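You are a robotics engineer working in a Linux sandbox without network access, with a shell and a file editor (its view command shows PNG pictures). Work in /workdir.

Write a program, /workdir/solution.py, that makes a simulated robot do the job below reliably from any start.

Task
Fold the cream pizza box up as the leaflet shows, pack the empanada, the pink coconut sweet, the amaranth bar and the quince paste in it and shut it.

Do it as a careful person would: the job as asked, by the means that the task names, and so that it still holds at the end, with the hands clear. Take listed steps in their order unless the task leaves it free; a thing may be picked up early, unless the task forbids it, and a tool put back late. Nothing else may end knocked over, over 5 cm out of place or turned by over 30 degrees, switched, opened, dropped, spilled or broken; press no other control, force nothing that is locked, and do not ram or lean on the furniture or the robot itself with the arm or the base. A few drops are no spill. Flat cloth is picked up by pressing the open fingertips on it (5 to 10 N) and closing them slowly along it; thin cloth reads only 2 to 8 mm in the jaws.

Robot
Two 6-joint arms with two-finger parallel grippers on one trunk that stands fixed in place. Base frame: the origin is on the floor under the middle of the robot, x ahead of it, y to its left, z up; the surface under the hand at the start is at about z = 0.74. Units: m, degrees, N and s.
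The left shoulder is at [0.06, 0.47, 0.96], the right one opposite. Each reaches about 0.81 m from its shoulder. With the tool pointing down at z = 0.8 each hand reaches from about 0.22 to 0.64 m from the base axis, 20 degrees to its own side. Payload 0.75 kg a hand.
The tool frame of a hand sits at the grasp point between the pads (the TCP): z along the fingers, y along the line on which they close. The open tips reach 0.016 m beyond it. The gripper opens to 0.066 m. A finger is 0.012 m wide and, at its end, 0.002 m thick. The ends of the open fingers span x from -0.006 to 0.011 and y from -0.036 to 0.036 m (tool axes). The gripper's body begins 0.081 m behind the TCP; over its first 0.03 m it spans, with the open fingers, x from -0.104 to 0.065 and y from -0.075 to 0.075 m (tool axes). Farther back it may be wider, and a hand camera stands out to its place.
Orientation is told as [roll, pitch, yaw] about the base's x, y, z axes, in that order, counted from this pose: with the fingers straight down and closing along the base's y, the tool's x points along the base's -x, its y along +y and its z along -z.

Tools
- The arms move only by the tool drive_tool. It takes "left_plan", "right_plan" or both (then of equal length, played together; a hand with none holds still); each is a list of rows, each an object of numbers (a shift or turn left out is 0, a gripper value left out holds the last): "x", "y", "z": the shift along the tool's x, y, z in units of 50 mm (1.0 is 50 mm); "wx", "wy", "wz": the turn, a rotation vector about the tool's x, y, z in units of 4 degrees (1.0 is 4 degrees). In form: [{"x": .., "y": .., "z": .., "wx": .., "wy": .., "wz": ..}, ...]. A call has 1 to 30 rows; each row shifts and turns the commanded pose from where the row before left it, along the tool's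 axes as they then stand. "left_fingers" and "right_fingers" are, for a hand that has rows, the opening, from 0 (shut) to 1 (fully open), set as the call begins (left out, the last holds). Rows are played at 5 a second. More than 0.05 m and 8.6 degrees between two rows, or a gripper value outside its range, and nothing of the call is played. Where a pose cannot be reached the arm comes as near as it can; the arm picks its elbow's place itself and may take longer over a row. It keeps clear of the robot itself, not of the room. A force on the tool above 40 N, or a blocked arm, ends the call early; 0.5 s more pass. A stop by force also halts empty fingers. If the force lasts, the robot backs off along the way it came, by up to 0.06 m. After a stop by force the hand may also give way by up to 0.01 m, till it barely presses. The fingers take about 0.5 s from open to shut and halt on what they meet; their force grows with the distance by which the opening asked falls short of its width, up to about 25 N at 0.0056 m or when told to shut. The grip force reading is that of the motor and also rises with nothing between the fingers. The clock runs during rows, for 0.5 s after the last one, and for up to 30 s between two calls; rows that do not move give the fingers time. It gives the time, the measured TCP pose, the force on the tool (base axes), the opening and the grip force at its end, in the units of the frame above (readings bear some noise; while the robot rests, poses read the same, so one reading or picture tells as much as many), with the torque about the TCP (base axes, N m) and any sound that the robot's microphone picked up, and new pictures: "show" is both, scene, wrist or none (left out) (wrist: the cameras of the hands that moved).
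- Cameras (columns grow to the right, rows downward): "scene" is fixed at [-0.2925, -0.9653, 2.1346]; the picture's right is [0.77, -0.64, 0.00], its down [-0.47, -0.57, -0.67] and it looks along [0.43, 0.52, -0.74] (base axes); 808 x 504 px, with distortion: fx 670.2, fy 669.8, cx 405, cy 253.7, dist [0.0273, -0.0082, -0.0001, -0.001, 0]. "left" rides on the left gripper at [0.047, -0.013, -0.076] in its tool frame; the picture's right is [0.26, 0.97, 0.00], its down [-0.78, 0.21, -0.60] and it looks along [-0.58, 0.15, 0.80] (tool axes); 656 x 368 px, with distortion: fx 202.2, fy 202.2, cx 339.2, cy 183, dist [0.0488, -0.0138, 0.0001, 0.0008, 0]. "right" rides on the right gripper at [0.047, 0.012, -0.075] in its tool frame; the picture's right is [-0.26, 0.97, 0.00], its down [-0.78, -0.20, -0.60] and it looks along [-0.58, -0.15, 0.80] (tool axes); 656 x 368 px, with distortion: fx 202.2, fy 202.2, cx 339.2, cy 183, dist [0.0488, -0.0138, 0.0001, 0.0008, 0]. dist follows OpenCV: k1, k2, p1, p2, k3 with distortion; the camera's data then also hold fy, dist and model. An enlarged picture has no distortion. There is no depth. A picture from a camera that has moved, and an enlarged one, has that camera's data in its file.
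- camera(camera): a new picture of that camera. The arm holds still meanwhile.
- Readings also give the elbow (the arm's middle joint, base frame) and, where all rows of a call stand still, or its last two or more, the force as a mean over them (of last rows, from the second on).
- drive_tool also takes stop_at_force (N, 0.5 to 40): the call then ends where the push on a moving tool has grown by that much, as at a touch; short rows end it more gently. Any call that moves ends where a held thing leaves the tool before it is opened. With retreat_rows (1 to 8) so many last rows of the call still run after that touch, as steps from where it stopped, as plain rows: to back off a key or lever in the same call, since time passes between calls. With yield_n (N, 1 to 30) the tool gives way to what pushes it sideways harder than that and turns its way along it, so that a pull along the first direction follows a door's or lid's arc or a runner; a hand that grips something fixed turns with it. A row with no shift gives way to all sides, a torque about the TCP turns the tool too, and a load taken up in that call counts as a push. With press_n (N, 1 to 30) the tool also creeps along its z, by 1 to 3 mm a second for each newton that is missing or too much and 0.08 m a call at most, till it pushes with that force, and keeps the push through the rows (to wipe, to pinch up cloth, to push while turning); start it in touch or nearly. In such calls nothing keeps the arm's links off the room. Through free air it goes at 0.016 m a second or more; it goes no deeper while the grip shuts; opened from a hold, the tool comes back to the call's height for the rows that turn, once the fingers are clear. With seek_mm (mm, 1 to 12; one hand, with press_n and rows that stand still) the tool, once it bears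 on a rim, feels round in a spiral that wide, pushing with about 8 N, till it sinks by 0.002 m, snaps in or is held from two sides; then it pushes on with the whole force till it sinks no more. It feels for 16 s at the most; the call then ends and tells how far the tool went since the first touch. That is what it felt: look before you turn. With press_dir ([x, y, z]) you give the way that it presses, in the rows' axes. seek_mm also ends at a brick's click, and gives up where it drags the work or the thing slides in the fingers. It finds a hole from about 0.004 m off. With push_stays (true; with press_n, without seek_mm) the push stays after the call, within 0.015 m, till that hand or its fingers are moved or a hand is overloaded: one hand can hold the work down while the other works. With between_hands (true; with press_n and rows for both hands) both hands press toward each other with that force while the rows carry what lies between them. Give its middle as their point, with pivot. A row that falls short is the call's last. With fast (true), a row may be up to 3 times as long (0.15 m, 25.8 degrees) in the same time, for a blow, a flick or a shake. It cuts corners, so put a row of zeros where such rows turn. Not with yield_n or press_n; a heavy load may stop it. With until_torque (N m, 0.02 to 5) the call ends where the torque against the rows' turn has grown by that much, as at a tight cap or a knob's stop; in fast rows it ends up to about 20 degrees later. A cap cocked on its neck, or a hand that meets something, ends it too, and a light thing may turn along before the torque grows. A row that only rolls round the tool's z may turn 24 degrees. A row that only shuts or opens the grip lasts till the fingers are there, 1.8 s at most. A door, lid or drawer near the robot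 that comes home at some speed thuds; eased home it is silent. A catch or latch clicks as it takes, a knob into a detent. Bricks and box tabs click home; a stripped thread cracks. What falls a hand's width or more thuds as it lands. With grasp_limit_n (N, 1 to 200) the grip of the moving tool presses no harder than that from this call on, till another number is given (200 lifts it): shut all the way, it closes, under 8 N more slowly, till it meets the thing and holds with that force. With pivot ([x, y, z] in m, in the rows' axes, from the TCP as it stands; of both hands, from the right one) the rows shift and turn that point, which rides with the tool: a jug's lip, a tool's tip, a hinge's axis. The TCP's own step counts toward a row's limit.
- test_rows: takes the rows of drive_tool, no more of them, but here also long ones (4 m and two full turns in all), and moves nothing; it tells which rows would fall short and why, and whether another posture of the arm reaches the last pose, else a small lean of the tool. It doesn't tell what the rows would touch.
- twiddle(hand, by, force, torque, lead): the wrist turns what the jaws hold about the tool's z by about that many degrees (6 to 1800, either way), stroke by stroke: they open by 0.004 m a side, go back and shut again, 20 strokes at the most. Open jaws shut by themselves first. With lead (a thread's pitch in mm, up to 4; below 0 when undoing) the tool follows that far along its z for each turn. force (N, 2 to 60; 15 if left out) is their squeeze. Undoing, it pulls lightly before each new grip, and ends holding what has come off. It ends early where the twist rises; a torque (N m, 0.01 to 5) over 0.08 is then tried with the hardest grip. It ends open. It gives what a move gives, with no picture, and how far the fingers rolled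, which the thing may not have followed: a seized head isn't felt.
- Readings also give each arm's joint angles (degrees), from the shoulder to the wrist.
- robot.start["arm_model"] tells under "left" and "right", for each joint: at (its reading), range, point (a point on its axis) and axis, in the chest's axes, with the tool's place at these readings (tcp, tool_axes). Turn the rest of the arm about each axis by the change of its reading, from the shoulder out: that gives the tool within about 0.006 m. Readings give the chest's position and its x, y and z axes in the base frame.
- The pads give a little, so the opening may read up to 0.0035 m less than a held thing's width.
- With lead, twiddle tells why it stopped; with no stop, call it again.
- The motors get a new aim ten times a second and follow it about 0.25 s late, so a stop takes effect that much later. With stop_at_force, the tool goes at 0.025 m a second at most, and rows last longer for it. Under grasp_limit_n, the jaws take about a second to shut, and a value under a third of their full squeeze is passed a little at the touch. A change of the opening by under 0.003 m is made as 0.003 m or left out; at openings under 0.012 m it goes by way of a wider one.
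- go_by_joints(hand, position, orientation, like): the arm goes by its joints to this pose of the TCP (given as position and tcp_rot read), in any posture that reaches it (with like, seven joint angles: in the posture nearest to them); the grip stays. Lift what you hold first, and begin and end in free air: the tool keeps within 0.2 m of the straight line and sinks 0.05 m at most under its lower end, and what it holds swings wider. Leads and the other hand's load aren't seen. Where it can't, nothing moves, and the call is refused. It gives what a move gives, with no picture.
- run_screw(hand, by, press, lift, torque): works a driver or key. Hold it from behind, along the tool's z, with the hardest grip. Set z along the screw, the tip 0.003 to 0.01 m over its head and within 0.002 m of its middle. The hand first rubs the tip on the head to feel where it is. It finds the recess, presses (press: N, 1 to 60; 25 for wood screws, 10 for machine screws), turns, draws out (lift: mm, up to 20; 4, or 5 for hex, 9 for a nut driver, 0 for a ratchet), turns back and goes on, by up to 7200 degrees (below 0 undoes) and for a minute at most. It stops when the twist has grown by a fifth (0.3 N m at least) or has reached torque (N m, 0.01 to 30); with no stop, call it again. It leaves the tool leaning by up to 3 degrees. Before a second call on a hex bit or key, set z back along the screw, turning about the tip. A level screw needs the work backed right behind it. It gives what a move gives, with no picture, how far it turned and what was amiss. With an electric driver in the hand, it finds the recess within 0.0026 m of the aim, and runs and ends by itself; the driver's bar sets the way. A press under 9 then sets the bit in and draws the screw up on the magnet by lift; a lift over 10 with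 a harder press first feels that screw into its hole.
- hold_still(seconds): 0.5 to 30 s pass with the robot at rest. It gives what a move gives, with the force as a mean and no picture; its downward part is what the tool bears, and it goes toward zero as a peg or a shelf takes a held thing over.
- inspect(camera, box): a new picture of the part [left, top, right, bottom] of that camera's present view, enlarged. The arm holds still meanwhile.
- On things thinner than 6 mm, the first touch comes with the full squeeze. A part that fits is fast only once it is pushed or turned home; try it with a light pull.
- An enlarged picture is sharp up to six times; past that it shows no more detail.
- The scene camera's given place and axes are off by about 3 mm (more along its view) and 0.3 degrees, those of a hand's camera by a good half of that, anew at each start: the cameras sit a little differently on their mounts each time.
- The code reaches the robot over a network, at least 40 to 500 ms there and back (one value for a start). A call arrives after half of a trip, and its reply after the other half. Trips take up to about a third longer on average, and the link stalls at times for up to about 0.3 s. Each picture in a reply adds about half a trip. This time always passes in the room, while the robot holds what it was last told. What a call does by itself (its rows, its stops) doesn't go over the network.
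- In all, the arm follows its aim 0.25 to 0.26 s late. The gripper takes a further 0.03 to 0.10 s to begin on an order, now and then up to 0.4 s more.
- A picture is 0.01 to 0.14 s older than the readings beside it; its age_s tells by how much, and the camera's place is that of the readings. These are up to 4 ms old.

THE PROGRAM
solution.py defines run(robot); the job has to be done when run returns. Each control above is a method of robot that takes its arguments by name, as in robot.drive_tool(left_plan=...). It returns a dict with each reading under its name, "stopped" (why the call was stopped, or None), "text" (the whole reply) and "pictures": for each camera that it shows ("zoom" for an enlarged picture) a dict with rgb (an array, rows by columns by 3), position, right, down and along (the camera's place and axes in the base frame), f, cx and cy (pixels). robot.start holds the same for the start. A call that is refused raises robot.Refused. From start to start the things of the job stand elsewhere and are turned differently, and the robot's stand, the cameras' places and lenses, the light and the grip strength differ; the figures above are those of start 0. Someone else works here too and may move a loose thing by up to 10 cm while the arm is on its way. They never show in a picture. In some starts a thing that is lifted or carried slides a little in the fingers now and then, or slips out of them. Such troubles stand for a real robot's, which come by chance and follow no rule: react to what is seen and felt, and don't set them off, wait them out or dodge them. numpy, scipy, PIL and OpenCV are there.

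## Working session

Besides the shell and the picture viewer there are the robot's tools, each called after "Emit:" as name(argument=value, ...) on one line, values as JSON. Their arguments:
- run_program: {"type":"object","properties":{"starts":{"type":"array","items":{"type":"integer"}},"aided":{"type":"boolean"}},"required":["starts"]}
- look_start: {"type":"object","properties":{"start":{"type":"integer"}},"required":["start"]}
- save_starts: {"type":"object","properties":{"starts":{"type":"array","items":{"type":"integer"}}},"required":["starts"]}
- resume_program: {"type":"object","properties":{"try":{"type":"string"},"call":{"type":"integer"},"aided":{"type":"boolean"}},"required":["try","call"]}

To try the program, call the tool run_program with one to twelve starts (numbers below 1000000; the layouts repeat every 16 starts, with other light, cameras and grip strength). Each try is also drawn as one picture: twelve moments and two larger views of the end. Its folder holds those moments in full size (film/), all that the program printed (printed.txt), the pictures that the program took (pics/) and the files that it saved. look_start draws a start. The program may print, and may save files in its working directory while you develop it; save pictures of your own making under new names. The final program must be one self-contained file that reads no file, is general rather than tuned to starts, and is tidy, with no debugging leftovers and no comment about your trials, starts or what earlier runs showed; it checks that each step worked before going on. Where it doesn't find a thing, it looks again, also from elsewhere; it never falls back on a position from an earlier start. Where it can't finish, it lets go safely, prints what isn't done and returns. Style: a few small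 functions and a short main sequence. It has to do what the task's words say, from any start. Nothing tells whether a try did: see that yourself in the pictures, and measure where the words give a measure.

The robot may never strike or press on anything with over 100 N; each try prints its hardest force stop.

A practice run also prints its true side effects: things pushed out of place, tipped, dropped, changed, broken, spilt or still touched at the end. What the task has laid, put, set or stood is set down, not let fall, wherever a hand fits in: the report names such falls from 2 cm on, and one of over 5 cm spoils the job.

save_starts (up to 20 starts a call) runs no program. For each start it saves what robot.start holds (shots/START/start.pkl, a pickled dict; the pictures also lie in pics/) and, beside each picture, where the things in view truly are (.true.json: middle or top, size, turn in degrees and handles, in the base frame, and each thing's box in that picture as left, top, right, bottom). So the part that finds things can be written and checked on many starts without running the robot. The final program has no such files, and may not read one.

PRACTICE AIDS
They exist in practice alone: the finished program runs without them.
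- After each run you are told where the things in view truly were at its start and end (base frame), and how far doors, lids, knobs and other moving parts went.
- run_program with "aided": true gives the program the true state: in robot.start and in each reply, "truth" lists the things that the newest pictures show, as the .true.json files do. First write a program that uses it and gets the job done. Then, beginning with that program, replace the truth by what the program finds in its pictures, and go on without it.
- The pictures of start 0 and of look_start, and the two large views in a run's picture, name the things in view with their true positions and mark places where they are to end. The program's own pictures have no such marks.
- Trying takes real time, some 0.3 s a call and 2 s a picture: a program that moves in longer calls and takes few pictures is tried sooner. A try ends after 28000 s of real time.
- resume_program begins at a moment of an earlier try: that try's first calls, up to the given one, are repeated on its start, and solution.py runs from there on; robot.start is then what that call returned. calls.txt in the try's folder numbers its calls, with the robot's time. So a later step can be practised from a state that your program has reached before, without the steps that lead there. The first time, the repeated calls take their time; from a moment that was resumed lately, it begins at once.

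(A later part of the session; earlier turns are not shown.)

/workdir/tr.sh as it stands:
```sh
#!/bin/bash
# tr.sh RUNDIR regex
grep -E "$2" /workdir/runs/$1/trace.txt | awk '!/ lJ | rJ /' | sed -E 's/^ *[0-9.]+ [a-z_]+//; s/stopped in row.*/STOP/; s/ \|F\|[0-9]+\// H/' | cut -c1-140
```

Emit:
run_program(starts=[16,18,20,23,24,26,27,29], aided=true)

```text
start 16: the program ran to its end; ended at 1329 s after 823 calls; force stops 0; side effects: none; picture: runs/067_start16/film.png
truly, at the start (base frame, m): cream pizza box middle [0.457, 0.025, 0.741], turned -22.0 degrees; empanada middle [0.49, -0.38, 0.759], turned -95.0 degrees; cream pizza box inside top [0.458, 0.026, 0.743], turned -22.0 degrees; pink coconut sweet middle [0.404, -0.38, 0.759], turned 175.0 degrees; amaranth bar middle [0.413, -0.277, 0.758], turned -99.0 degrees; quince paste middle [0.497, -0.278, 0.758], turned -91.0 degrees; cream pizza box left front ear middle [0.317, -0.039, 0.741], turned to -0.0 degrees (shut 90.0, open 0.0); cream pizza box left side middle [0.359, 0.065, 0.741], turned to 0.0 degrees (shut 90.0, open 0.0); sweets board middle [0.45, -0.329, 0.744], turned 175.0 degrees; cream pizza box front wall middle [0.415, -0.078, 0.741], turned to -0.0 degrees (shut 90.0, open 0.0); cream pizza box wall top middle [0.404, -0.104, 0.741], turned to -0.0 degrees (shut 90.0, open 0.0); cream pizza box inner wall middle [0.394, -0.129, 0.741], turned to 0.0 degrees (shut 90.0, open 0.0); cream pizza box left back ear middle [0.402, 0.167, 0.741], turned to 0.0 degrees (shut 90.0, open 0.0); cream pizza box right front ear middle [0.513, -0.12, 0.741], turned to -0.0 degrees (shut 90.0, open 0.0); cream pizza box back wall middle [0.5, 0.128, 0.741], turned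 to -0.0 degrees (shut 90.0, open 0.0); cream pizza box right side middle [0.556, -0.016, 0.741], turned to 0.0 degrees (shut 90.0, open 0.0)
truly, at the end (base frame, m): cream pizza box middle [0.411, -0.045, 0.741], turned 3.0 degrees; cream pizza box inside top [0.411, -0.044, 0.743], turned 3.0 degrees; cream pizza box wall top middle [0.416, -0.129, 0.791], turned to 78.5 degrees (shut 90.0, open 0.0); cream pizza box back wall middle [0.406, 0.042, 0.766], turned to 87.4 degrees (shut 90.0, open 0.0); cream pizza box left back ear middle [0.352, 0.035, 0.766], turned to 89.6 degrees (shut 90.0, open 0.0); cream pizza box lid flap middle [0.415, -0.121, 0.772], turned to 87.5 degrees (shut 90.0, open 0.0); cream pizza box lid middle [0.411, -0.038, 0.791], turned to 92.0 degrees (shut 90.0, open 0.0); cream pizza box inner wall middle [0.416, -0.125, 0.768], turned to 100.5 degrees (shut 90.0, open 0.0); cream pizza box front wall middle [0.416, -0.132, 0.766], turned to 89.5 degrees (shut 90.0, open 0.0); cream pizza box left front ear middle [0.363, -0.132, 0.766], turned to 89.6 degrees (shut 90.0, open 0.0); cream pizza box right lid wing middle [0.486, -0.037, 0.772], turned to 95.6 degrees (shut 90.0, open 0.0); cream pizza box left lid wing middle [0.334, -0.046, 0.772], turned to 91.8 degrees (shut 90.0, open 0.0); cream pizza box right side middle [0.493, -0.041, 0.766], turned to 89.1 degrees (shut 90.0, open 0.0); cream pizza box left side middle [0.329, -0.05, 0.766], turned to 89.1 degrees (shut 90.0, open 0.0); sweets board middle [0.451, -0.328, 0.744], turned 175.0 degrees; pizza box leaflet middle [0.775, 0.06, 0.873], turned -92.0 degrees
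truly, parts that move: cream pizza box left front ear turns from 90 (shut) to 0 (open) degrees: -0 at the start, -31 to 138.2 on the way, 89.6 at the end; cream pizza box left side turns from 90 (shut) to 0 (open) degrees: 0 at the start, 0 to 139.7 on the way, 89.1 at the end; cream pizza box front wall turns from 90 (shut) to 0 (open) degrees: -0 at the start, -0.1 to 90.6 on the way, 89.5 at the end; cream pizza box wall top turns from 90 (shut) to 0 (open) degrees: -0 at the start, -1.3 to 80.7 on the way, 78.5 at the end; cream pizza box inner wall turns from 90 (shut) to 0 (open) degrees: 0 at the start, 0 to 148.6 on the way, 100.5 at the end; cream pizza box left back ear turns from 90 (shut) to 0 (open) degrees: 0 at the start, -10.8 to 151.6 on the way, 89.6 at the end; cream pizza box right front ear turns from 90 (shut) to 0 (open) degrees: -0 at the start, -22.4 to 143.4 on the way, 89.6 at the end; cream pizza box back wall turns from 90 (shut) to 0 (open) degrees: -0 at the start, -0.1 to 90.5 on the way, 87.4 at the end

start 18: the program ran to its end; ended at 776 s after 442 calls; force stops 0; side effects: sweet box is still touched; sweet box front is still touched; sweet box inner is still touched; picture: runs/067_start18/film.png
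truly, at the start (base frame, m): cream pizza box middle [0.419, 0.199, 0.741], turned -2.0 degrees; empanada middle [0.506, -0.229, 0.759], turned 39.0 degrees; cream pizza box inside top [0.419, 0.2, 0.743], turned -2.0 degrees; pink coconut sweet middle [0.566, -0.292, 0.759], turned -51.0 degrees; amaranth bar middle [0.486, -0.357, 0.758], turned 35.0 degrees; quince paste middle [0.428, -0.296, 0.758], turned 43.0 degrees; cream pizza box inner wall middle [0.413, 0.032, 0.741], turned to 0.0 degrees (shut 90.0, open 0.0); cream pizza box wall top middle [0.414, 0.06, 0.741], turned to -0.0 degrees (shut 90.0, open 0.0); cream pizza box left front ear middle [0.309, 0.09, 0.741], turned to -0.0 degrees (shut 90.0, open 0.0); cream pizza box front wall middle [0.415, 0.088, 0.741], turned to -0.0 degrees (shut 90.0, open 0.0); sweets board middle [0.497, -0.294, 0.744], turned -51.0 degrees; cream pizza box left side middle [0.313, 0.203, 0.741], turned to 0.0 degrees (shut 90.0, open 0.0); cream pizza box right front ear middle [0.521, 0.083, 0.741], turned to -0.0 degrees (shut 90.0, open 0.0); cream pizza box right side middle [0.525, 0.195, 0.741], turned to 0.0 degrees (shut 90.0, open 0.0); cream pizza box left back ear middle [0.317, 0.313, 0.741], turned to 0.0 degrees (shut 90.0, open 0.0); cream pizza box back wall middle [0.423, 0.31, 0.741], turned to -0.0 degrees (shut 90.0, open 0.0)
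truly, at the end (base frame, m): cream pizza box middle [0.4, 0.033, 0.741], turned 2.0 degrees; empanada middle [0.506, -0.229, 0.759], turned 39.0 degrees; cream pizza box inside top [0.4, 0.035, 0.743], turned 2.0 degrees; pink coconut sweet middle [0.566, -0.292, 0.759], turned -51.0 degrees; amaranth bar middle [0.486, -0.357, 0.758], turned 35.0 degrees; quince paste middle [0.428, -0.296, 0.758], turned 43.0 degrees; cream pizza box wall top middle [0.403, -0.052, 0.794], turned to 21.3 degrees (shut 90.0, open 0.0); cream pizza box back wall middle [0.396, 0.144, 0.742], turned to 0.0 degrees (shut 90.0, open 0.0); cream pizza box inner wall middle [0.402, -0.037, 0.777], turned to 123.4 degrees (shut 90.0, open 0.0); cream pizza box front wall middle [0.403, -0.053, 0.766], turned to 90.0 degrees (shut 90.0, open 0.0); cream pizza box left back ear middle [0.337, 0.128, 0.768], turned to 60.5 degrees (shut 90.0, open 0.0); cream pizza box right back ear middle [0.456, 0.132, 0.768], turned to 60.5 degrees (shut 90.0, open 0.0); cream pizza box right side middle [0.483, 0.036, 0.766], turned to 85.5 degrees (shut 90.0, open 0.0); cream pizza box left side middle [0.317, 0.03, 0.766], turned to 85.5 degrees (shut 90.0, open 0.0); cream pizza box left front ear middle [0.349, -0.052, 0.768], turned to 89.6 degrees (shut 90.0, open 0.0); cream pizza box lid middle [0.392, 0.25, 0.742], turned to -0.0 degrees (shut 90.0, open 0.0)
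truly, parts that move: cream pizza box inner wall turns from 90 (shut) to 0 (open) degrees: 0 at the start, 0 to 150.9 on the way, 123.4 at the end; cream pizza box wall top turns from 90 (shut) to 0 (open) degrees: -0 at the start, -0 to 21.5 on the way, 21.3 at the end; cream pizza box left front ear turns from 90 (shut) to 0 (open) degrees: -0 at the start, -23.2 to 138 on the way, 89.6 at the end; cream pizza box front wall turns from 90 (shut) to 0 (open) degrees: -0 at the start, -0.1 to 90.6 on the way, 90 at the end; cream pizza box left side turns from 90 (shut) to 0 (open) degrees: 0 at the start, 0 to 141.9 on the way, 85.5 at the end; cream pizza box right front ear turns from 90 (shut) to 0 (open) degrees: -0 at the start, -25.7 to 137.7 on the way, 89.6 at the end; cream pizza box right side turns from 90 (shut) to 0 (open) degrees: 0 at the start, 0 to 137 on the way, 85.5 at the end; cream pizza box left back ear turns from 90 (shut) to 0 (open) degrees: 0 at the start, -16.2 to 131.9 on the way, 60.5 at the end
calibrate_left: the pictures of the left camera do not agree
fold_front_ears: the box is not where it was

start 20: the program ran to its end; ended at 1566 s after 886 calls; force stops 0; side effects: sweet pie broken; picture: runs/067_start20/film.png
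truly, at the start (base frame, m): cream pizza box middle [0.463, 0.035, 0.741], turned 4.0 degrees; empanada middle [0.485, -0.31, 0.759], turned -37.0 degrees; cream pizza box inside top [0.463, 0.037, 0.743], turned 4.0 degrees; pink coconut sweet middle [0.439, -0.384, 0.759], turned -127.0 degrees; amaranth bar middle [0.357, -0.323, 0.758], turned -41.0 degrees; quince paste middle [0.401, -0.251, 0.758], turned -33.0 degrees; cream pizza box left side middle [0.357, 0.027, 0.741], turned to 0.0 degrees (shut 90.0, open 0.0); sweets board middle [0.42, -0.317, 0.744], turned -127.0 degrees; cream pizza box left back ear middle [0.349, 0.138, 0.741], turned to 0.0 degrees (shut 90.0, open 0.0); cream pizza box left front ear middle [0.365, -0.085, 0.741], turned to -0.0 degrees (shut 90.0, open 0.0); cream pizza box back wall middle [0.455, 0.146, 0.741], turned to -0.0 degrees (shut 90.0, open 0.0); cream pizza box left lid wing middle [0.351, 0.248, 0.741], turned to 0.0 degrees (shut 90.0, open 0.0); cream pizza box front wall middle [0.471, -0.076, 0.741], turned to -0.0 degrees (shut 90.0, open 0.0); cream pizza box wall top middle [0.473, -0.104, 0.741], turned to -0.0 degrees (shut 90.0, open 0.0); cream pizza box inner wall middle [0.475, -0.131, 0.741], turned to 0.0 degrees (shut 90.0, open 0.0); cream pizza box lid middle [0.447, 0.252, 0.741], turned to 0.0 degrees (shut 90.0, open 0.0)
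truly, at the end (base frame, m): cream pizza box middle [0.396, -0.045, 0.741], turned 2.0 degrees; empanada middle [0.367, -0.007, 0.75], turned 92.0 degrees; cream pizza box inside top [0.396, -0.043, 0.743], turned 2.0 degrees; pink coconut sweet middle [0.369, -0.076, 0.753], turned -33.0 degrees; amaranth bar middle [0.421, -0.009, 0.752], turned 93.0 degrees; quince paste middle [0.429, -0.087, 0.752], turned 92.0 degrees; cream pizza box left side middle [0.314, -0.048, 0.766], turned to 89.0 degrees (shut 90.0, open 0.0); cream pizza box wall top middle [0.399, -0.128, 0.791], turned to 77.6 degrees (shut 90.0, open 0.0); cream pizza box inner wall middle [0.399, -0.124, 0.768], turned to 101.4 degrees (shut 90.0, open 0.0); cream pizza box left back ear middle [0.339, 0.036, 0.766], turned to 89.7 degrees (shut 90.0, open 0.0); cream pizza box front wall middle [0.4, -0.132, 0.766], turned to 89.6 degrees (shut 90.0, open 0.0); cream pizza box right side middle [0.478, -0.042, 0.766], turned to 88.9 degrees (shut 90.0, open 0.0); cream pizza box back wall middle [0.392, 0.06, 0.758], turned to 41.6 degrees (shut 90.0, open 0.0); cream pizza box right back ear middle [0.447, 0.041, 0.766], turned to 89.0 degrees (shut 90.0, open 0.0); cream pizza box lid flap middle [0.387, 0.181, 0.914], turned to 60.9 degrees (shut 90.0, open 0.0); cream pizza box left lid wing middle [0.316, 0.118, 0.85], turned to 99.4 degrees (shut 90.0, open 0.0)
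truly, parts that move: cream pizza box left side turns from 90 (shut) to 0 (open) degrees: 0 at the start, 0 to 140.5 on the way, 89 at the end; cream pizza box left back ear turns from 90 (shut) to 0 (open) degrees: 0 at the start, -12.4 to 153.1 on the way, 89.7 at the end; cream pizza box left front ear turns from 90 (shut) to 0 (open) degrees: -0 at the start, -27.2 to 137.3 on the way, 89.6 at the end; cream pizza box back wall turns from 90 (shut) to 0 (open) degrees: -0 at the start, -0 to 90.5 on the way, 41.6 at the end; cream pizza box left lid wing turns from 90 (shut) to 0 (open) degrees: 0 at the start, 0 to 168.2 on the way, 99.4 at the end; cream pizza box front wall turns from 90 (shut) to 0 (open) degrees: -0 at the start, -0.1 to 90.6 on the way, 89.6 at the end; cream pizza box wall top turns from 90 (shut) to 0 (open) degrees: -0 at the start, -0 to 79.7 on the way, 77.6 at the end; cream pizza box inner wall turns from 90 (shut) to 0 (open) degrees: 0 at the start, 0 to 140 on the way, 101.4 at the end
pack: not all of the food is in the box
pack: not all of the food is in the box

start 23: the program ran to its end; ended at 949 s after 601 calls; force stops 1, the hardest at 40 N; side effects: none; picture: runs/067_start23/film.png
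truly, at the start (base frame, m): cream pizza box middle [0.465, 0.104, 0.741], turned 1.0 degrees; empanada middle [0.337, -0.304, 0.759], turned -177.0 degrees; cream pizza box inside top [0.465, 0.106, 0.743], turned 1.0 degrees; pink coconut sweet middle [0.326, -0.218, 0.759], turned 93.0 degrees; amaranth bar middle [0.429, -0.213, 0.758], turned 179.0 degrees; quince paste middle [0.44, -0.296, 0.758], turned -173.0 degrees; sweets board middle [0.383, -0.257, 0.744], turned 93.0 degrees; cream pizza box left front ear middle [0.362, -0.011, 0.741], turned to -0.0 degrees (shut 90.0, open 0.0); cream pizza box left side middle [0.359, 0.102, 0.741], turned to 0.0 degrees (shut 90.0, open 0.0); cream pizza box front wall middle [0.468, -0.007, 0.741], turned to -0.0 degrees (shut 90.0, open 0.0); cream pizza box left back ear middle [0.356, 0.212, 0.741], turned to 0.0 degrees (shut 90.0, open 0.0); cream pizza box wall top middle [0.469, -0.035, 0.741], turned to -0.0 degrees (shut 90.0, open 0.0); cream pizza box inner wall middle [0.469, -0.062, 0.741], turned to 0.0 degrees (shut 90.0, open 0.0); cream pizza box back wall middle [0.462, 0.216, 0.741], turned to -0.0 degrees (shut 90.0, open 0.0); cream pizza box right front ear middle [0.574, -0.005, 0.741], turned to -0.0 degrees (shut 90.0, open 0.0); cream pizza box right side middle [0.571, 0.107, 0.741], turned to 0.0 degrees (shut 90.0, open 0.0)
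truly, at the end (base frame, m): cream pizza box middle [0.393, -0.045, 0.742], turned -1.0 degrees; empanada middle [0.337, -0.304, 0.759], turned -177.0 degrees; cream pizza box inside top [0.394, -0.044, 0.743], turned -1.0 degrees; pink coconut sweet middle [0.326, -0.218, 0.759], turned 93.0 degrees; amaranth bar middle [0.429, -0.213, 0.758], turned 179.0 degrees; quince paste middle [0.44, -0.296, 0.758], turned -173.0 degrees; cream pizza box lid middle [0.396, 0.172, 0.741], turned to 0.0 degrees (shut 90.0, open 0.0); cream pizza box lid flap middle [0.398, 0.273, 0.746], turned to 11.6 degrees (shut 90.0, open 0.0); cream pizza box left lid wing middle [0.3, 0.176, 0.742], turned to 0.2 degrees (shut 90.0, open 0.0); cream pizza box right lid wing middle [0.492, 0.174, 0.746], turned to 13.0 degrees (shut 90.0, open 0.0); cream pizza box back wall middle [0.395, 0.066, 0.742], turned to -0.0 degrees (shut 90.0, open 0.0); cream pizza box left back ear middle [0.34, 0.04, 0.766], turned to 88.2 degrees (shut 90.0, open 0.0); cream pizza box right back ear middle [0.449, 0.037, 0.766], turned to 90.1 degrees (shut 90.0, open 0.0); cream pizza box wall top middle [0.392, -0.129, 0.791], turned to 78.6 degrees (shut 90.0, open 0.0); sweets board middle [0.383, -0.257, 0.744], turned 93.0 degrees; cream pizza box left side middle [0.312, -0.044, 0.766], turned to 89.4 degrees (shut 90.0, open 0.0)
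truly, parts that move: cream pizza box left front ear turns from 90 (shut) to 0 (open) degrees: -0 at the start, -23.5 to 135.8 on the way, 89.6 at the end; cream pizza box left side turns from 90 (shut) to 0 (open) degrees: 0 at the start, 0 to 139.1 on the way, 89.4 at the end; cream pizza box front wall turns from 90 (shut) to 0 (open) degrees: -0 at the start, -0.1 to 91.3 on the way, 89.5 at the end; cream pizza box left back ear turns from 90 (shut) to 0 (open) degrees: 0 at the start, -9.5 to 156.6 on the way, 88.2 at the end; cream pizza box wall top turns from 90 (shut) to 0 (open) degrees: -0 at the start, -0 to 80.6 on the way, 78.6 at the end; cream pizza box inner wall turns from 90 (shut) to 0 (open) degrees: 0 at the start, -0.1 to 148.3 on the way, 100.4 at the end; cream pizza box back wall turns from 90 (shut) to 0 (open) degrees: -0 at the start, -0.1 to 0.1 on the way, -0 at the end; cream pizza box right front ear turns from 90 (shut) to 0 (open) degrees: -0 at the start, -24.2 to 138.7 on the way, 89.6 at the end
fold_front: the right hand met something
fold_lid_panels: the left wing does not stay folded

start 24: the program ran to its end; ended at 1486 s after 837 calls; force stops 0; side effects: none; picture: runs/067_start24/film.png
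truly, at the start (base frame, m): cream pizza box middle [0.471, 0.051, 0.741], turned 9.0 degrees; empanada middle [0.388, -0.271, 0.759], turned 93.0 degrees; cream pizza box inside top [0.471, 0.053, 0.743], turned 9.0 degrees; pink coconut sweet middle [0.474, -0.259, 0.759], turned 3.0 degrees; amaranth bar middle [0.48, -0.362, 0.758], turned 89.0 degrees; quince paste middle [0.396, -0.374, 0.758], turned 97.0 degrees; sweets board middle [0.435, -0.316, 0.744], turned 3.0 degrees; cream pizza box left side middle [0.366, 0.034, 0.741], turned to -0.0 degrees (shut 90.0, open 0.0); cream pizza box left front ear middle [0.384, -0.077, 0.741], turned to -0.0 degrees (shut 90.0, open 0.0); cream pizza box left back ear middle [0.349, 0.144, 0.741], turned to 0.0 degrees (shut 90.0, open 0.0); cream pizza box inner wall middle [0.497, -0.114, 0.741], turned to 0.0 degrees (shut 90.0, open 0.0); cream pizza box front wall middle [0.488, -0.059, 0.741], turned to -0.0 degrees (shut 90.0, open 0.0); cream pizza box wall top middle [0.493, -0.086, 0.741], turned to -0.0 degrees (shut 90.0, open 0.0); cream pizza box back wall middle [0.453, 0.161, 0.741], turned to -0.0 degrees (shut 90.0, open 0.0); cream pizza box left lid wing middle [0.341, 0.254, 0.741], turned to 0.0 degrees (shut 90.0, open 0.0); cream pizza box right side middle [0.576, 0.068, 0.741], turned to -0.0 degrees (shut 90.0, open 0.0)
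truly, at the end (base frame, m): cream pizza box middle [0.403, -0.044, 0.741], turned 7.0 degrees; empanada middle [0.368, -0.017, 0.753], turned 97.0 degrees; cream pizza box inside top [0.403, -0.042, 0.743], turned 7.0 degrees; pink coconut sweet middle [0.474, -0.259, 0.759], turned 3.0 degrees; amaranth bar middle [0.48, -0.362, 0.758], turned 89.0 degrees; quince paste middle [0.396, -0.374, 0.758], turned 97.0 degrees; cream pizza box wall top middle [0.413, -0.127, 0.791], turned to 77.4 degrees (shut 90.0, open 0.0); cream pizza box inner wall middle [0.413, -0.123, 0.768], turned to 101.5 degrees (shut 90.0, open 0.0); cream pizza box lid flap middle [0.378, 0.172, 0.92], turned to 61.9 degrees (shut 90.0, open 0.0); cream pizza box front wall middle [0.414, -0.13, 0.766], turned to 89.6 degrees (shut 90.0, open 0.0); cream pizza box right side middle [0.485, -0.034, 0.766], turned to 88.8 degrees (shut 90.0, open 0.0); cream pizza box left side middle [0.322, -0.054, 0.766], turned to 89.4 degrees (shut 90.0, open 0.0); cream pizza box right back ear middle [0.448, 0.045, 0.767], turned to 90.2 degrees (shut 90.0, open 0.0); cream pizza box left back ear middle [0.34, 0.032, 0.766], turned to 89.2 degrees (shut 90.0, open 0.0); cream pizza box back wall middle [0.391, 0.06, 0.758], turned to 42.8 degrees (shut 90.0, open 0.0); cream pizza box right lid wing middle [0.459, 0.125, 0.853], turned to 95.1 degrees (shut 90.0, open 0.0)
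truly, parts that move: cream pizza box left side turns from 90 (shut) to 0 (open) degrees: -0 at the start, -0 to 140 on the way, 89.4 at the end; cream pizza box left front ear turns from 90 (shut) to 0 (open) degrees: -0 at the start, -17.3 to 136.3 on the way, 89.6 at the end; cream pizza box left back ear turns from 90 (shut) to 0 (open) degrees: 0 at the start, -11.3 to 152 on the way, 89.2 at the end; cream pizza box inner wall turns from 90 (shut) to 0 (open) degrees: 0 at the start, 0 to 149.2 on the way, 101.5 at the end; cream pizza box front wall turns from 90 (shut) to 0 (open) degrees: -0 at the start, -0.1 to 90.8 on the way, 89.6 at the end; cream pizza box wall top turns from 90 (shut) to 0 (open) degrees: -0 at the start, -0 to 79.6 on the way, 77.4 at the end; cream pizza box back wall turns from 90 (shut) to 0 (open) degrees: -0 at the start, -0.1 to 90.5 on the way, 42.8 at the end; cream pizza box left lid wing turns from 90 (shut) to 0 (open) degrees: 0 at the start, 0 to 155 on the way, 91.9 at the end
pack: the amaranth bar cannot be found
pack: the amaranth bar cannot be found

start 26: the program ran to its end; ended at 1676 s after 829 calls; force stops 0; side effects: none; picture: runs/067_start26/film.png
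truly, at the start (base frame, m): cream pizza box middle [0.517, 0.189, 0.741], turned -29.0 degrees; empanada middle [0.442, -0.297, 0.759], turned 152.0 degrees; cream pizza box inside top [0.518, 0.19, 0.743], turned -29.0 degrees; pink coconut sweet middle [0.477, -0.217, 0.759], turned 62.0 degrees; amaranth bar middle [0.568, -0.266, 0.758], turned 148.0 degrees; quince paste middle [0.534, -0.343, 0.758], turned 156.0 degrees; cream pizza box left front ear middle [0.37, 0.141, 0.741], turned to -0.0 degrees (shut 90.0, open 0.0); sweets board middle [0.505, -0.28, 0.744], turned 62.0 degrees; cream pizza box inner wall middle [0.437, 0.043, 0.741], turned to 0.0 degrees (shut 90.0, open 0.0); cream pizza box wall top middle [0.45, 0.067, 0.741], turned to -0.0 degrees (shut 90.0, open 0.0); cream pizza box front wall middle [0.464, 0.091, 0.741], turned to -0.0 degrees (shut 90.0, open 0.0); cream pizza box left side middle [0.424, 0.24, 0.741], turned to 0.0 degrees (shut 90.0, open 0.0); cream pizza box right front ear middle [0.556, 0.039, 0.741], turned to -0.0 degrees (shut 90.0, open 0.0); cream pizza box right side middle [0.61, 0.138, 0.741], turned to 0.0 degrees (shut 90.0, open 0.0); cream pizza box left back ear middle [0.477, 0.337, 0.741], turned to 0.0 degrees (shut 90.0, open 0.0); cream pizza box back wall middle [0.571, 0.287, 0.741], turned to -0.0 degrees (shut 90.0, open 0.0)
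truly, at the end (base frame, m): cream pizza box middle [0.399, -0.051, 0.741], turned 1.0 degrees; cream pizza box inside top [0.399, -0.049, 0.743], turned 1.0 degrees; cream pizza box wall top middle [0.401, -0.134, 0.791], turned to 79.2 degrees (shut 90.0, open 0.0); cream pizza box back wall middle [0.397, 0.037, 0.766], turned to 87.5 degrees (shut 90.0, open 0.0); cream pizza box left back ear middle [0.343, 0.032, 0.766], turned to 89.4 degrees (shut 90.0, open 0.0); cream pizza box lid flap middle [0.401, -0.126, 0.768], turned to 86.5 degrees (shut 90.0, open 0.0); cream pizza box inner wall middle [0.401, -0.13, 0.768], turned to 99.8 degrees (shut 90.0, open 0.0); cream pizza box front wall middle [0.401, -0.138, 0.766], turned to 89.5 degrees (shut 90.0, open 0.0); cream pizza box lid middle [0.399, -0.044, 0.789], turned to 93.3 degrees (shut 90.0, open 0.0); cream pizza box left front ear middle [0.349, -0.135, 0.766], turned to 89.6 degrees (shut 90.0, open 0.0); cream pizza box right lid wing middle [0.474, -0.045, 0.77], turned to 96.1 degrees (shut 90.0, open 0.0); cream pizza box right side middle [0.481, -0.049, 0.766], turned to 89.3 degrees (shut 90.0, open 0.0); cream pizza box left lid wing middle [0.325, -0.048, 0.77], turned to 97.7 degrees (shut 90.0, open 0.0); cream pizza box left side middle [0.317, -0.053, 0.766], turned to 89.4 degrees (shut 90.0, open 0.0); sweets board middle [0.506, -0.28, 0.744], turned 62.0 degrees; pizza box leaflet middle [0.815, 0.06, 0.873], turned -98.0 degrees
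truly, parts that move: cream pizza box left front ear turns from 90 (shut) to 0 (open) degrees: -0 at the start, -26.4 to 137.4 on the way, 89.6 at the end; cream pizza box inner wall turns from 90 (shut) to 0 (open) degrees: 0 at the start, 0 to 141.1 on the way, 99.8 at the end; cream pizza box wall top turns from 90 (shut) to 0 (open) degrees: -0 at the start, -0 to 81.4 on the way, 79.2 at the end; cream pizza box front wall turns from 90 (shut) to 0 (open) degrees: -0 at the start, -0.1 to 90.6 on the way, 89.5 at the end; cream pizza box left side turns from 90 (shut) to 0 (open) degrees: 0 at the start, 0 to 139.7 on the way, 89.4 at the end; cream pizza box right front ear turns from 90 (shut) to 0 (open) degrees: -0 at the start, -23.5 to 144.1 on the way, 89.6 at the end; cream pizza box right side turns from 90 (shut) to 0 (open) degrees: 0 at the start, 0 to 143.8 on the way, 89.3 at the end; cream pizza box left back ear turns from 90 (shut) to 0 (open) degrees: 0 at the start, -10.8 to 151.3 on the way, 89.4 at the end
fold_front_ears: the box is not where it was

start 27: the program ran to its end; ended at 1011 s after 627 calls; force stops 0; side effects: sweet box is still touched; sweet box front is still touched; sweet box inner is still touched; picture: runs/067_start27/film.png
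truly, at the start (base frame, m): cream pizza box middle [0.382, 0.055, 0.741], turned 52.0 degrees; empanada middle [0.377, -0.336, 0.759], turned 178.0 degrees; cream pizza box inside top [0.381, 0.056, 0.743], turned 52.0 degrees; pink coconut sweet middle [0.374, -0.249, 0.759], turned 88.0 degrees; amaranth bar middle [0.477, -0.253, 0.758], turned 174.0 degrees; quince paste middle [0.48, -0.337, 0.758], turned -178.0 degrees; cream pizza box left side middle [0.316, -0.028, 0.741], turned to 0.0 degrees (shut 90.0, open 0.0); cream pizza box left back ear middle [0.23, 0.041, 0.741], turned to 0.0 degrees (shut 90.0, open 0.0); sweets board middle [0.427, -0.293, 0.744], turned 88.0 degrees; cream pizza box back wall middle [0.295, 0.124, 0.741], turned to -0.0 degrees (shut 90.0, open 0.0); cream pizza box left front ear middle [0.405, -0.098, 0.741], turned to -0.0 degrees (shut 90.0, open 0.0); cream pizza box front wall middle [0.469, -0.014, 0.741], turned to -0.0 degrees (shut 90.0, open 0.0); cream pizza box left lid wing middle [0.15, 0.117, 0.741], turned to 0.0 degrees (shut 90.0, open 0.0); cream pizza box wall top middle [0.491, -0.031, 0.741], turned to -0.0 degrees (shut 90.0, open 0.0); cream pizza box lid middle [0.212, 0.19, 0.741], turned to -0.0 degrees (shut 90.0, open 0.0); cream pizza box right side middle [0.448, 0.138, 0.741], turned to -0.0 degrees (shut 90.0, open 0.0)
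truly, at the end (base frame, m): cream pizza box middle [0.377, 0.015, 0.741], turned 1.0 degrees; empanada middle [0.377, -0.336, 0.759], turned 178.0 degrees; cream pizza box inside top [0.377, 0.017, 0.743], turned 1.0 degrees; pink coconut sweet middle [0.374, -0.249, 0.759], turned 88.0 degrees; amaranth bar middle [0.477, -0.253, 0.758], turned 174.0 degrees; quince paste middle [0.48, -0.337, 0.758], turned -178.0 degrees; cream pizza box wall top middle [0.379, -0.069, 0.794], turned to 31.6 degrees (shut 90.0, open 0.0); cream pizza box back wall middle [0.375, 0.126, 0.742], turned to 0.0 degrees (shut 90.0, open 0.0); cream pizza box inner wall middle [0.379, -0.058, 0.774], turned to 124.4 degrees (shut 90.0, open 0.0); cream pizza box front wall middle [0.379, -0.071, 0.766], turned to 90.3 degrees (shut 90.0, open 0.0); cream pizza box left back ear middle [0.317, 0.11, 0.767], turned to 61.9 degrees (shut 90.0, open 0.0); cream pizza box right back ear middle [0.434, 0.112, 0.767], turned to 63.3 degrees (shut 90.0, open 0.0); cream pizza box right side middle [0.46, 0.016, 0.766], turned to 86.4 degrees (shut 90.0, open 0.0); cream pizza box left side middle [0.294, 0.014, 0.766], turned to 86.4 degrees (shut 90.0, open 0.0); cream pizza box left front ear middle [0.325, -0.069, 0.768], turned to 89.8 degrees (shut 90.0, open 0.0); cream pizza box lid middle [0.374, 0.232, 0.742], turned to -0.0 degrees (shut 90.0, open 0.0)
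truly, parts that move: cream pizza box left side turns from 90 (shut) to 0 (open) degrees: 0 at the start, 0 to 140 on the way, 86.4 at the end; cream pizza box left back ear turns from 90 (shut) to 0 (open) degrees: 0 at the start, -11.3 to 134 on the way, 61.9 at the end; cream pizza box back wall turns from 90 (shut) to 0 (open) degrees: -0 at the start, -0.1 to 0.5 on the way, 0 at the end; cream pizza box left front ear turns from 90 (shut) to 0 (open) degrees: -0 at the start, -25.2 to 136.8 on the way, 89.8 at the end; cream pizza box front wall turns from 90 (shut) to 0 (open) degrees: -0 at the start, -0.1 to 90.7 on the way, 90.3 at the end; cream pizza box left lid wing turns from 90 (shut) to 0 (open) degrees: 0 at the start, 0 to 0.1 on the way, 0.1 at the end; cream pizza box wall top turns from 90 (shut) to 0 (open) degrees: -0 at the start, -0 to 31.6 on the way, 31.6 at the end; cream pizza box lid turns from 90 (shut) to 0 (open) degrees: -0 at the start, -0.1 to -0 on the way, -0 at the end
fold_front: the inner wall does not come down
fold_front: the inner wall does not come down

start 29: the program ran to its end; ended at 1518 s after 871 calls; force stops 1, the hardest at 40 N; side effects: none; picture: runs/067_start29/film.png
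truly, at the start (base frame, m): cream pizza box middle [0.435, 0.091, 0.741], turned 31.0 degrees; empanada middle [0.476, -0.284, 0.759], turned 117.0 degrees; cream pizza box inside top [0.434, 0.093, 0.743], turned 31.0 degrees; pink coconut sweet middle [0.549, -0.238, 0.759], turned 27.0 degrees; amaranth bar middle [0.597, -0.33, 0.758], turned 113.0 degrees; quince paste middle [0.525, -0.374, 0.758], turned 121.0 degrees; cream pizza box left side middle [0.344, 0.037, 0.741], turned to 0.0 degrees (shut 90.0, open 0.0); cream pizza box left front ear middle [0.402, -0.06, 0.741], turned to -0.0 degrees (shut 90.0, open 0.0); cream pizza box left back ear middle [0.287, 0.132, 0.741], turned to 0.0 degrees (shut 90.0, open 0.0); cream pizza box front wall middle [0.492, -0.004, 0.741], turned to -0.0 degrees (shut 90.0, open 0.0); cream pizza box back wall middle [0.378, 0.187, 0.741], turned to -0.0 degrees (shut 90.0, open 0.0); cream pizza box wall top middle [0.506, -0.028, 0.741], turned to -0.0 degrees (shut 90.0, open 0.0); cream pizza box inner wall middle [0.52, -0.052, 0.741], turned to 0.0 degrees (shut 90.0, open 0.0); cream pizza box right side middle [0.526, 0.146, 0.741], turned to -0.0 degrees (shut 90.0, open 0.0); sweets board middle [0.537, -0.306, 0.744], turned 27.0 degrees; cream pizza box left lid wing middle [0.24, 0.232, 0.741], turned to 0.0 degrees (shut 90.0, open 0.0)
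truly, at the end (base frame, m): cream pizza box middle [0.388, -0.053, 0.741], turned 0.0 degrees; cream pizza box inside top [0.388, -0.051, 0.743], turned 0.0 degrees; cream pizza box wall top middle [0.388, -0.137, 0.791], turned to 77.5 degrees (shut 90.0, open 0.0); cream pizza box back wall middle [0.388, 0.035, 0.766], turned to 87.5 degrees (shut 90.0, open 0.0); cream pizza box left back ear middle [0.334, 0.03, 0.766], turned to 89.4 degrees (shut 90.0, open 0.0); cream pizza box lid flap middle [0.388, -0.128, 0.768], turned to 86.5 degrees (shut 90.0, open 0.0); cream pizza box inner wall middle [0.388, -0.133, 0.768], turned to 101.5 degrees (shut 90.0, open 0.0); cream pizza box lid middle [0.388, -0.046, 0.789], turned to 93.3 degrees (shut 90.0, open 0.0); cream pizza box front wall middle [0.388, -0.14, 0.766], turned to 89.6 degrees (shut 90.0, open 0.0); cream pizza box right lid wing middle [0.463, -0.049, 0.77], turned to 96.1 degrees (shut 90.0, open 0.0); cream pizza box left lid wing middle [0.314, -0.049, 0.77], turned to 97.9 degrees (shut 90.0, open 0.0); cream pizza box right side middle [0.469, -0.053, 0.766], turned to 90.4 degrees (shut 90.0, open 0.0); cream pizza box left side middle [0.306, -0.053, 0.766], turned to 89.3 degrees (shut 90.0, open 0.0); sweets board middle [0.537, -0.306, 0.744], turned 27.0 degrees; pizza box leaflet middle [0.827, 0.017, 0.873], turned -79.0 degrees
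truly, parts that move: cream pizza box left side turns from 90 (shut) to 0 (open) degrees: 0 at the start, 0 to 139.5 on the way, 89.3 at the end; cream pizza box left front ear turns from 90 (shut) to 0 (open) degrees: -0 at the start, -26 to 137 on the way, 89.6 at the end; cream pizza box left back ear turns from 90 (shut) to 0 (open) degrees: 0 at the start, -10.4 to 150.7 on the way, 89.4 at the end; cream pizza box front wall turns from 90 (shut) to 0 (open) degrees: -0 at the start, -0.1 to 91.2 on the way, 89.6 at the end; cream pizza box back wall turns from 90 (shut) to 0 (open) degrees: -0 at the start, -0 to 90.5 on the way, 87.5 at the end; cream pizza box wall top turns from 90 (shut) to 0 (open) degrees: -0 at the start, -0 to 80 on the way, 77.5 at the end; cream pizza box inner wall turns from 90 (shut) to 0 (open) degrees: 0 at the start, -0.1 to 146.7 on the way, 101.5 at the end; cream pizza box right side turns from 90 (shut) to 0 (open) degrees: -0 at the start, -0 to 139.7 on the way, 90.4 at the end
fold_front: the left hand met something
```

```bash
cd /workdir; for s in 16 18 20 23 24 26 27 29; do echo "== $s"; grep -E "MISHAP|LOST|REFUSED|force on" runs/067_start$s/log.txt | cut -c1-170; done; for s in 18 27; do echo == $s;  ./tr.sh 067_start$s "roll_front" | awk '/:699/{n++} n==1' | tail -n +6; done
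```

```text
== 16
== 18
MISHAP the pictures of the left camera do not agree calibrate:652<calibrate_left:1302 
37 crimp:IW IW34 | LOST [0 1 0] IW-10 BL+6
MISHAP the box is not where it was inspect:709<crimp:862<bend:1294<fold_front_ears:1333 IW34 SL80 FL-10 BL62 SR77 FR-12 BR61
MISHAP the inner wall does not come down roll_front:991<fold_front:1347 FW90 WT22 IW123 SL86 FL90 BL60 SR86 FR90 BR60
== 20
MISHAP not all of the food is in the box pack:1393 FW90 WT78 IW101 BW43 LID7 LF61 SL89 FL90 BL90 WL99 SR89 FR90 BR89 WR98
MISHAP not all of the food is in the box pack:1393 FW90 WT78 IW101 BW42 LID7 LF61 SL89 FL90 BL90 WL99 SR89 FR90 BR89 WR98
MISHAP not all of the food is in the box pack:1393 FW90 WT78 IW101 BW42 LID6 LF61 SL89 FL90 BL90 WL99 SR89 FR90 BR89 WR98
== 23
  STOP press_front stopped in row 2 (right hand): the force on the tool passed its limit 
MISHAP the right hand met something play:258<move:249<press_front:1013<fold_front:1348 FW90 WT79 IW100 SL89 FL90 BL60 SR89 FR90 BR61
MISHAP the left wing does not stay folded bend:1295<fold_lid_panels:1367 FW90 WT79 IW100 LF12 SL89 FL90 BL88 SR90 FR90 BR90 WR13
MISHAP the left wing does not stay folded bend:1295<fold_lid_panels:1367 FW90 WT79 IW100 LF12 SL89 FL90 BL88 SR90 FR90 BR90 WR13
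== 24
MISHAP the amaranth bar cannot be found hover:1195<take:1204<pack_one:1270<pack:1392 FW90 WT77 IW102 BW43 LID8 LF62 SL89 FL90 BL89 WL92 SR89 FR90 BR90 WR95
MISHAP the amaranth bar cannot be found hover:1195<take:1204<pack_one:1270<pack:1392 FW90 WT77 IW102 BW43 LID8 LF62 SL89 FL90 BL89 WL92 SR89 FR90 BR90 WR95
MISHAP the amaranth bar cannot be found hover:1195<take:1204<pack_one:1270<pack:1392 FW90 WT77 IW102 BW43 LID8 LF62 SL89 FL90 BL89 WL92 SR89 FR90 BR90 WR95
== 26
40 crimp:IW IW30 | LOST [0 0 0]
MISHAP the box is not where it was inspect:709<crimp:862<bend:1294<fold_front_ears:1333 WT2 IW30 SL76 FL-12 BL63 SR77 FR-10 BR68
== 27
MISHAP the inner wall does not come down roll_front:991<fold_front:1347 FW90 WT18 IW123 SL85 FL90 BL62 SR85 FR90 BR63
MISHAP the inner wall does not come down roll_front:991<fold_front:1347 FW90 WT22 IW120 SL85 FL90 BL62 SR85 FR82 BR63
MISHAP the inner wall does not come down roll_front:991<fold_front:1347 FW90 WT32 IW124 SL86 FL90 BL62 SR86 FR82 BR63
== 29
  STOP press_front stopped in row 3 (left hand): the force on the tool passed its limit a
MISHAP the left hand met something play:258<move:249<press_front:1008<fold_front:1348 FW90 WT80 IW100 SL89 FL90 BL62 SR89 FR90 BR61
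== 18
:983 r13 +[51,-69,65.0] -[50,-119,21.3] w65.9 g0 F[-3,-2,4] H19 FW50 FL80 FR79 
:984 r7 +[55,-41,88.8] -[55,-90,44.2] w65.9 g0 F[-12,-12,3] H20 FW90 IW87 SL80 FL90 SR77 FR94 
:988 r4 +[57,-54,75.2] -[56,-90,50.6] w43.7 g0 F[-11,-11,6] H19 FR89 
:988 r5 +[57,-54,64.7] -[56,-89,50.1] w38.2 g0 F[-10,-12,15] H18  
:988 r4 +[56,-56,51.8] -[56,-90,43.3] w35.5 g1 F[-12,-13,19] H19 WT4 IW97 FL91 SR79 FR90 
:988 r3 +[56,-57,47.9] -[56,-89,43.0] w33.1 g2 F[-12,-13,21] H20 WT7 IW102 SR80 
:988 r3 +[57,-58,44.1] -[56,-89,41.7] w31.6 g4 F[-14,-15,23] H19 WT10 IW106 SL81 
:988 r2 +[57,-60,41.1] -[56,-90,39.9] w29.6 g10 F[-13,-15,22] H20 WT11 IW111 SR82 
:988 r2 +[56,-63,40.5] -[56,-90,39.3] w26.1 g26 F[15,20,19] H20 IW116 SL83 
:988 r2 +[56,-66,40.4] -[56,-89,39.3] w23.4 g25 F[15,20,16] H21 WT13 IW118 SR84 
:990 r7 +[56,-72,39.9] -[56,-89,39.3] w17.2 g29 F[-7,-6,10] H20 WT21 IW123 SL85 SR85 
== 27
:983 r13 +[50,-70,67.1] -[50,-120,23.7] w65.7 g0 F[-6,-2,4] H21 FW49 FL78 FR79 
:984 r7 +[55,-42,89.6] -[55,-90,44.9] w65.9 g0 F[-11,-11,2] H21 FW88 SL78 FL89 SR78 FR89 
:988 r4 +[55,-53,75.2] -[54,-89,50.8] w43.5 g0 F[-10,-8,8] H20  
:988 r5 +[55,-54,64.8] -[55,-88,50.2] w37.8 g0 F[-11,-10,16] H20 FW90 IW78 
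:988 r4 +[55,-55,53.8] -[54,-90,45.3] w35.3 g1 F[-13,-13,21] H21 WT5 IW93 FL91 FR91 
:988 r3 +[55,-56,49.5] -[55,-89,44.8] w32.8 g2 F[-13,-13,24] H21 WT8 IW99 SL80 SR80 
:988 r3 +[55,-57,45.6] -[55,-88,43.1] w31.3 g5 F[-12,-13,24] H22 WT10 IW104 SL81 SR81 
:988 r2 +[55,-59,43.0] -[55,-89,41.6] w29.6 g12 F[-14,-14,24] H21 WT11 IW109 FR90 
:988 r2 +[55,-64,41.7] -[55,-89,40.5] w25.0 g28 F[6,11,19] H21 IW115 SL83 FL90 SR83 
:988 r2 +[55,-68,41.5] -[55,-89,40.5] w21.0 g27 F[5,10,17] H22 WT13 IW120 SL84 SR84 
:990 r7 +[55,-71,41.2] -[55,-88,40.5] w17.2 g23 F[-6,-3,11] H21 WT17 IW123 SL85 SR85 
```

```bash
cd /workdir && sed -n '/MARK open_lid/,$p' runs/067_start20/log.txt | cut -c1-130 | head -50; ./tr.sh 067_start20 " (take|set_down|put):" | head -24
```

```text
MARK open_lid 1143.3 [395. -44.] 1 FW90 WT78 IW101 BW43 LID7 LF61 SL89 FL90 BL90 WL99 SR89 FR90 BR89 WR98 07:21
89 packed empa 0.26 None [  84 -267    9] -37
90 packed amar 0.23 None [ -44 -278    9] -41
95 packed amar 0.21 None [ -44 -278    9] -41
99 packed empa 0.27 None [  84 -267    9] -37
100 packed amar 0.27 [-115  329   -6  -55] [ -44 -278    9] -41
  width 35.1 z 15.4
105 put  | OFF [-2 -7  0]
106 put  moved [2 7 0]
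107 put empa 0.82 [-5  3  3  2] [-32  34  59] 90
108 packed empa 0.83 [-2  3  0  2] [-28  38   3] 90
110 hover amar 0.33 [ 7  1  0 -3] [ -46 -277    9] -41
  width 34.7 z 15.4
111 put  | OFF [-2 -5  0]
112 put  | OFF [ 0 -5  0]
113 put amar 0.53 [-4 -2  3  7] [29 28 59] 93
114 packed amar 0.61 [0 1 0 0] [27 35  3] 92
116 hover pink 0.38 None [  60 -278    9] -126
  width 44.9 z 14.3
119 put  moved [0 6 0] | OFF [-1 -7  0]
120 put  moved [1 7 0]
122 packed pink 0.56 [1 1 0 0] [-29 -35   3] -34
  width 30.4 z 14.3
126 put  | OFF [ 0 -8  0]
127 put quin 0.68 [ 0 -1  0 13] [ 33 -39  62] 91
128 packed quin 0.88 [0 0 0 1] [ 32 -43   3] 91
129 missing  moved [0 8 0] | OFF [-1 -8  0] BL-7 BR-6
130 packed empa 0.83 [-2  3  0  2] [-28  37   3] 90
131 packed amar 0.77 [ 2 -1  0  0] [27 35  3] 92
132 packed pink 0.52 [57 30  0  0] [-29 -35   3] -34
133 packed quin 0.42 None [ 32 -43   3] 91
134 missing  moved [1 8 0] | OFF [ 0 -3  0] BL-6
135 packed pink 0.18 None [-29 -35   3] -34
136 packed quin 0.83 [1 0 0 1] [ 32 -43   3] 91
137 missing  | OFF [-1 -4  0]
138 packed pink 0.48 [54 38  0  0] [-29 -35   3] -34
MISHAP not all of the food is in the box pack:1393 FW90 WT78 IW101 BW43 LID7 LF61 SL89 FL90 BL90 WL99 SR89 FR90 BR89 WR98
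140 missing  | OFF [-1 -3  0]
141 packed empa 0.84 [-1  3  0  2] [-28  37   3] 90
142 packed amar 0.66 [ 0 -1  0  0] [27 35  3] 92
143 packed pink 0.56 [58 31  0  0] [-29 -35   3] -34
144 packed quin 0.53 [ 4 62  0 45] [ 32 -43   3] 91
146 packed pink 0.16 None [-29 -35   3] -34
148 packed pink 0.51 [53 39  0  0] [-29 -35   3] -34
149 hover pink 0.23 None [-29 -35   3] -34
150 hover pink 0.00 None [-29 -35   3] -34
151 hover pink 0.48 [ 5 -3  6  0] [-29 -35   3] -34
152 hover pink 0.45 [-1 -2  6  0] [-29 -35   3] -34
  width 14.0 z 14.3
155 packed pink 0.57 [1 0 0 0] [-28 -31   3] -34
:1205 r8 +[103,-242,14.3] -[63,-294,14.3] w65.9 g0 F[2,1,4] H3  
:1206 r5 +[104,-242,11.0] -[64,-294,10.7] w65.9 g0 F[-9,-2,16] H3  
:1209 r2 +[102,-243,14.6] -[62,-295,14.8] w65.9 g0 F[7,5,-8] H2  
:1210 r8 +[93,-257,16.3] -[71,-285,16.5] w35.1 g4 F[8,3,-1] H4  
:1211 r4 +[95,-255,45.4] -[74,-283,45.4] w35.1 g4 F[-2,-1,-8] H2  
:1234 r30 +[-52,-42,67.2] -[-17,-42,67.2] w35.1 g4 F[-9,-9,0] H2  
:1234 r4 +[-51,27,67.6] -[-16,27,67.5] w35.1 g4 F[-8,-12,1] H2  
:1236 r1 +[-50,32,66.5] -[-15,31,66.6] w35.1 g4 F[-9,-12,1] H1  
:1241 r1 +[-47,34,66.9] -[-12,34,66.9] w35.1 g4 F[-10,-12,1] H2  
:1216 r5 +[-47,34,15.9] -[-12,34,15.7] w35.1 g4 F[-2,-2,4] H1  
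:1217 r5 +[-46,35,10.0] -[-11,35,9.9] w35.1 g4 F[3,3,6] H2  
:1218 r4 +[-50,34,7.5] -[-8,34,7.3] w42.9 g0 F[-1,-0,5] H2  
:1219 r8 +[-48,25,83.8] -[-5,25,84.0] w42.9 g0 F[-1,-2,-8] H1  
:1205 r8 +[-17,-259,14.1] -[-64,-305,13.9] w65.9 g0 F[3,3,5] H2  
:1206 r5 +[-17,-259,10.7] -[-64,-305,10.5] w65.9 g0 F[-14,-7,29] H2  
:1209 r2 +[-19,-260,14.9] -[-66,-306,15.3] w65.9 g0 F[6,4,-6] H2  
:1210 r8 +[-31,-269,15.7] -[-56,-293,15.8] w34.7 g4 F[2,1,-1] H1  
:1211 r4 +[-28,-267,44.7] -[-53,-292,44.7] w34.7 g3 F[-1,-2,-9] H1  
:1234 r30 +[11,-57,66.9] -[46,-57,67.0] w34.7 g4 F[-11,-10,1] H1  
:1234 r5 +[11,33,65.5] -[46,33,65.7] w34.7 g4 F[-12,-13,1] H1  
:1236 r1 +[12,33,65.9] -[47,33,66.0] w34.7 g4 F[-14,-12,1] H1  
:1241 r1 +[12,39,66.6] -[47,40,66.6] w34.7 g4 F[-12,-14,1] H1  
:1216 r5 +[10,40,17.9] -[45,40,17.9] w34.7 g4 F[1,2,4] H1  
:1217 r5 +[9,40,8.2] -[44,40,8.1] w34.7 g3 F[-8,-8,7] H1  
```

```bash
cd /workdir && cat fv.py tmp/sv.py; sed -n '/MARK open_lid/,$p' runs/067_start24/log.txt | cut -c1-130 | head -24
```

```text
"""fv.py [show] RUN... : re-run food perception on dumps; table of errors; overlays in tmp/a.png"""
exec(open('/workdir/vt.py').read()); exec(open('/workdir/src/7_food.py').read())
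def draw(im,view,food,T,s,col):
    h=view.project(apply(T,np.insert(food.top,2,20,axis=1)))
    cv2.polylines(im,[np.round(((h+.5)*s-.5)*16).astype(np.int32)],True,col,1,cv2.LINE_AA,4)
def cases(runs):
    for r in runs:
        for f in sorted(glob.glob(f'/workdir/runs/{r}*/data/*food.pkl')):
            d=pickle.load(open(f,'rb')); food=[x for x in FOODS if x.name==d['food']][0]; t=d['truth'].get(food.name)
            if t is None or d['G'] is None: continue
            R=d['G']@pose([1000*t['centre'][0],1000*t['centre'][1],1000*t['foot_top_z'][0]],turn(Z,t['yaw']))
            yield f.split('/')[3][:3]+':'+f.split('/')[-1][:3],d,View(*d['views'][-1][0]),food,R
if __name__=='__main__':
    ims=[]; show=sys.argv[1]=='show'
    for tag,d,v,food,R in cases(sys.argv[1+show:]):
        a,T0=spot(v,food,np.r_[d['near'],749][:3],d['reach']); T=T0
        e=[np.r_[apply(inv(R),P[:3,3]),(heading(P)-heading(R)+90)%180-90 if food.symmetry>1 else 0].round().astype(int) for P in (T,)]
        print(tag,d['tag'],food.name[:4],'%.2f'%a,*e)
        im=cv2.resize(v.rgb.clip(0,255).astype(np.uint8)[...,::-1],None,fx=2,fy=2).copy(); draw(im,v,food,R,2,(255,0,0)); draw(im,v,food,T,2,(0,255,0))
        c=(2*v.project(R[:3,3]+20*Z)).astype(int); x,y=np.clip(c-180,0,[1312-360,736-360]); im=im[y:y+360,x:x+360].copy(); cv2.putText(im,tag,(3,14),0,.5,(0,255,255)); ims.append(im)
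    if show: sheet(ims[:20],4 if len(ims)<=12 else 5)
"""sv.py RUN n[:view] ... -> raw views of dumps in tmp/a.png"""
exec(open('/workdir/vt.py').read())
ims=[]
for a in sys.argv[2:]:
    n,*k=a.split(':'); d=pickle.load(open(glob.glob('/workdir/runs/%s*/data/%03d_*.pkl'%(sys.argv[1],int(n)))[0],'rb'))
    v=d['views'][int(k[0]) if k else 0]; im=v[0][0]['rgb'][...,::-1].copy(); cv2.putText(im,a+' '+d['tag']+' '+v[1],(4,16),0,.5,(0,255,255),1); ims.append(im)
sheet(ims,2)
MARK open_lid 1174.1 [404. -44.] 7 FW90 WT77 IW102 BW43 LID8 LF62 SL89 FL90 BL89 WL92 SR89 FR90 BR90 WR95 07:52
96 packed amar 0.24 None [  37 -325    9] 89
  width 34.7 z 15.4
114 packed empa 0.76 [-3  3  0 -1] [-32  31   3] 97
115 hover amar 0.14 None [  38 -325    9] 89
116 hover amar 0.21 None [  38 -325    9] 89
117 hover amar 0.16 None [  38 -325    9] 89
118 hover amar 0.21 None [  38 -325    9] 89
119 hover amar 0.21 None [  39 -325    9] 89
120 hover amar 0.12 None [  38 -325    9] 89
121 hover amar 0.21 None [  38 -325    9] 89
122 hover amar 0.16 None [  38 -325    9] 89
123 hover amar 0.19 None [  38 -325    9] 89
124 hover amar 0.22 None [  39 -325    9] 89
MISHAP the amaranth bar cannot be found hover:1195<take:1204<pack_one:1270<pack:1392 FW90 WT77 IW102 BW43 LID8 LF62 SL89 FL90 BL89
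127 packed empa 0.76 [-3  1  0 -1] [-32  31   3] 97
128 packed amar 0.24 None [  38 -325    9] 89
136 packed amar 0.23 None [  38 -325    9] 89
139 hover amar 0.13 None [  37 -325    9] 89
140 hover amar 0.21 None [  38 -325    9] 89
141 hover amar 0.17 None [  38 -325    9] 89
142 hover amar 0.21 None [  38 -325    9] 89
143 hover amar 0.22 None [  38 -325    9] 89
144 hover amar 0.13 None [  38 -325    9] 89
```

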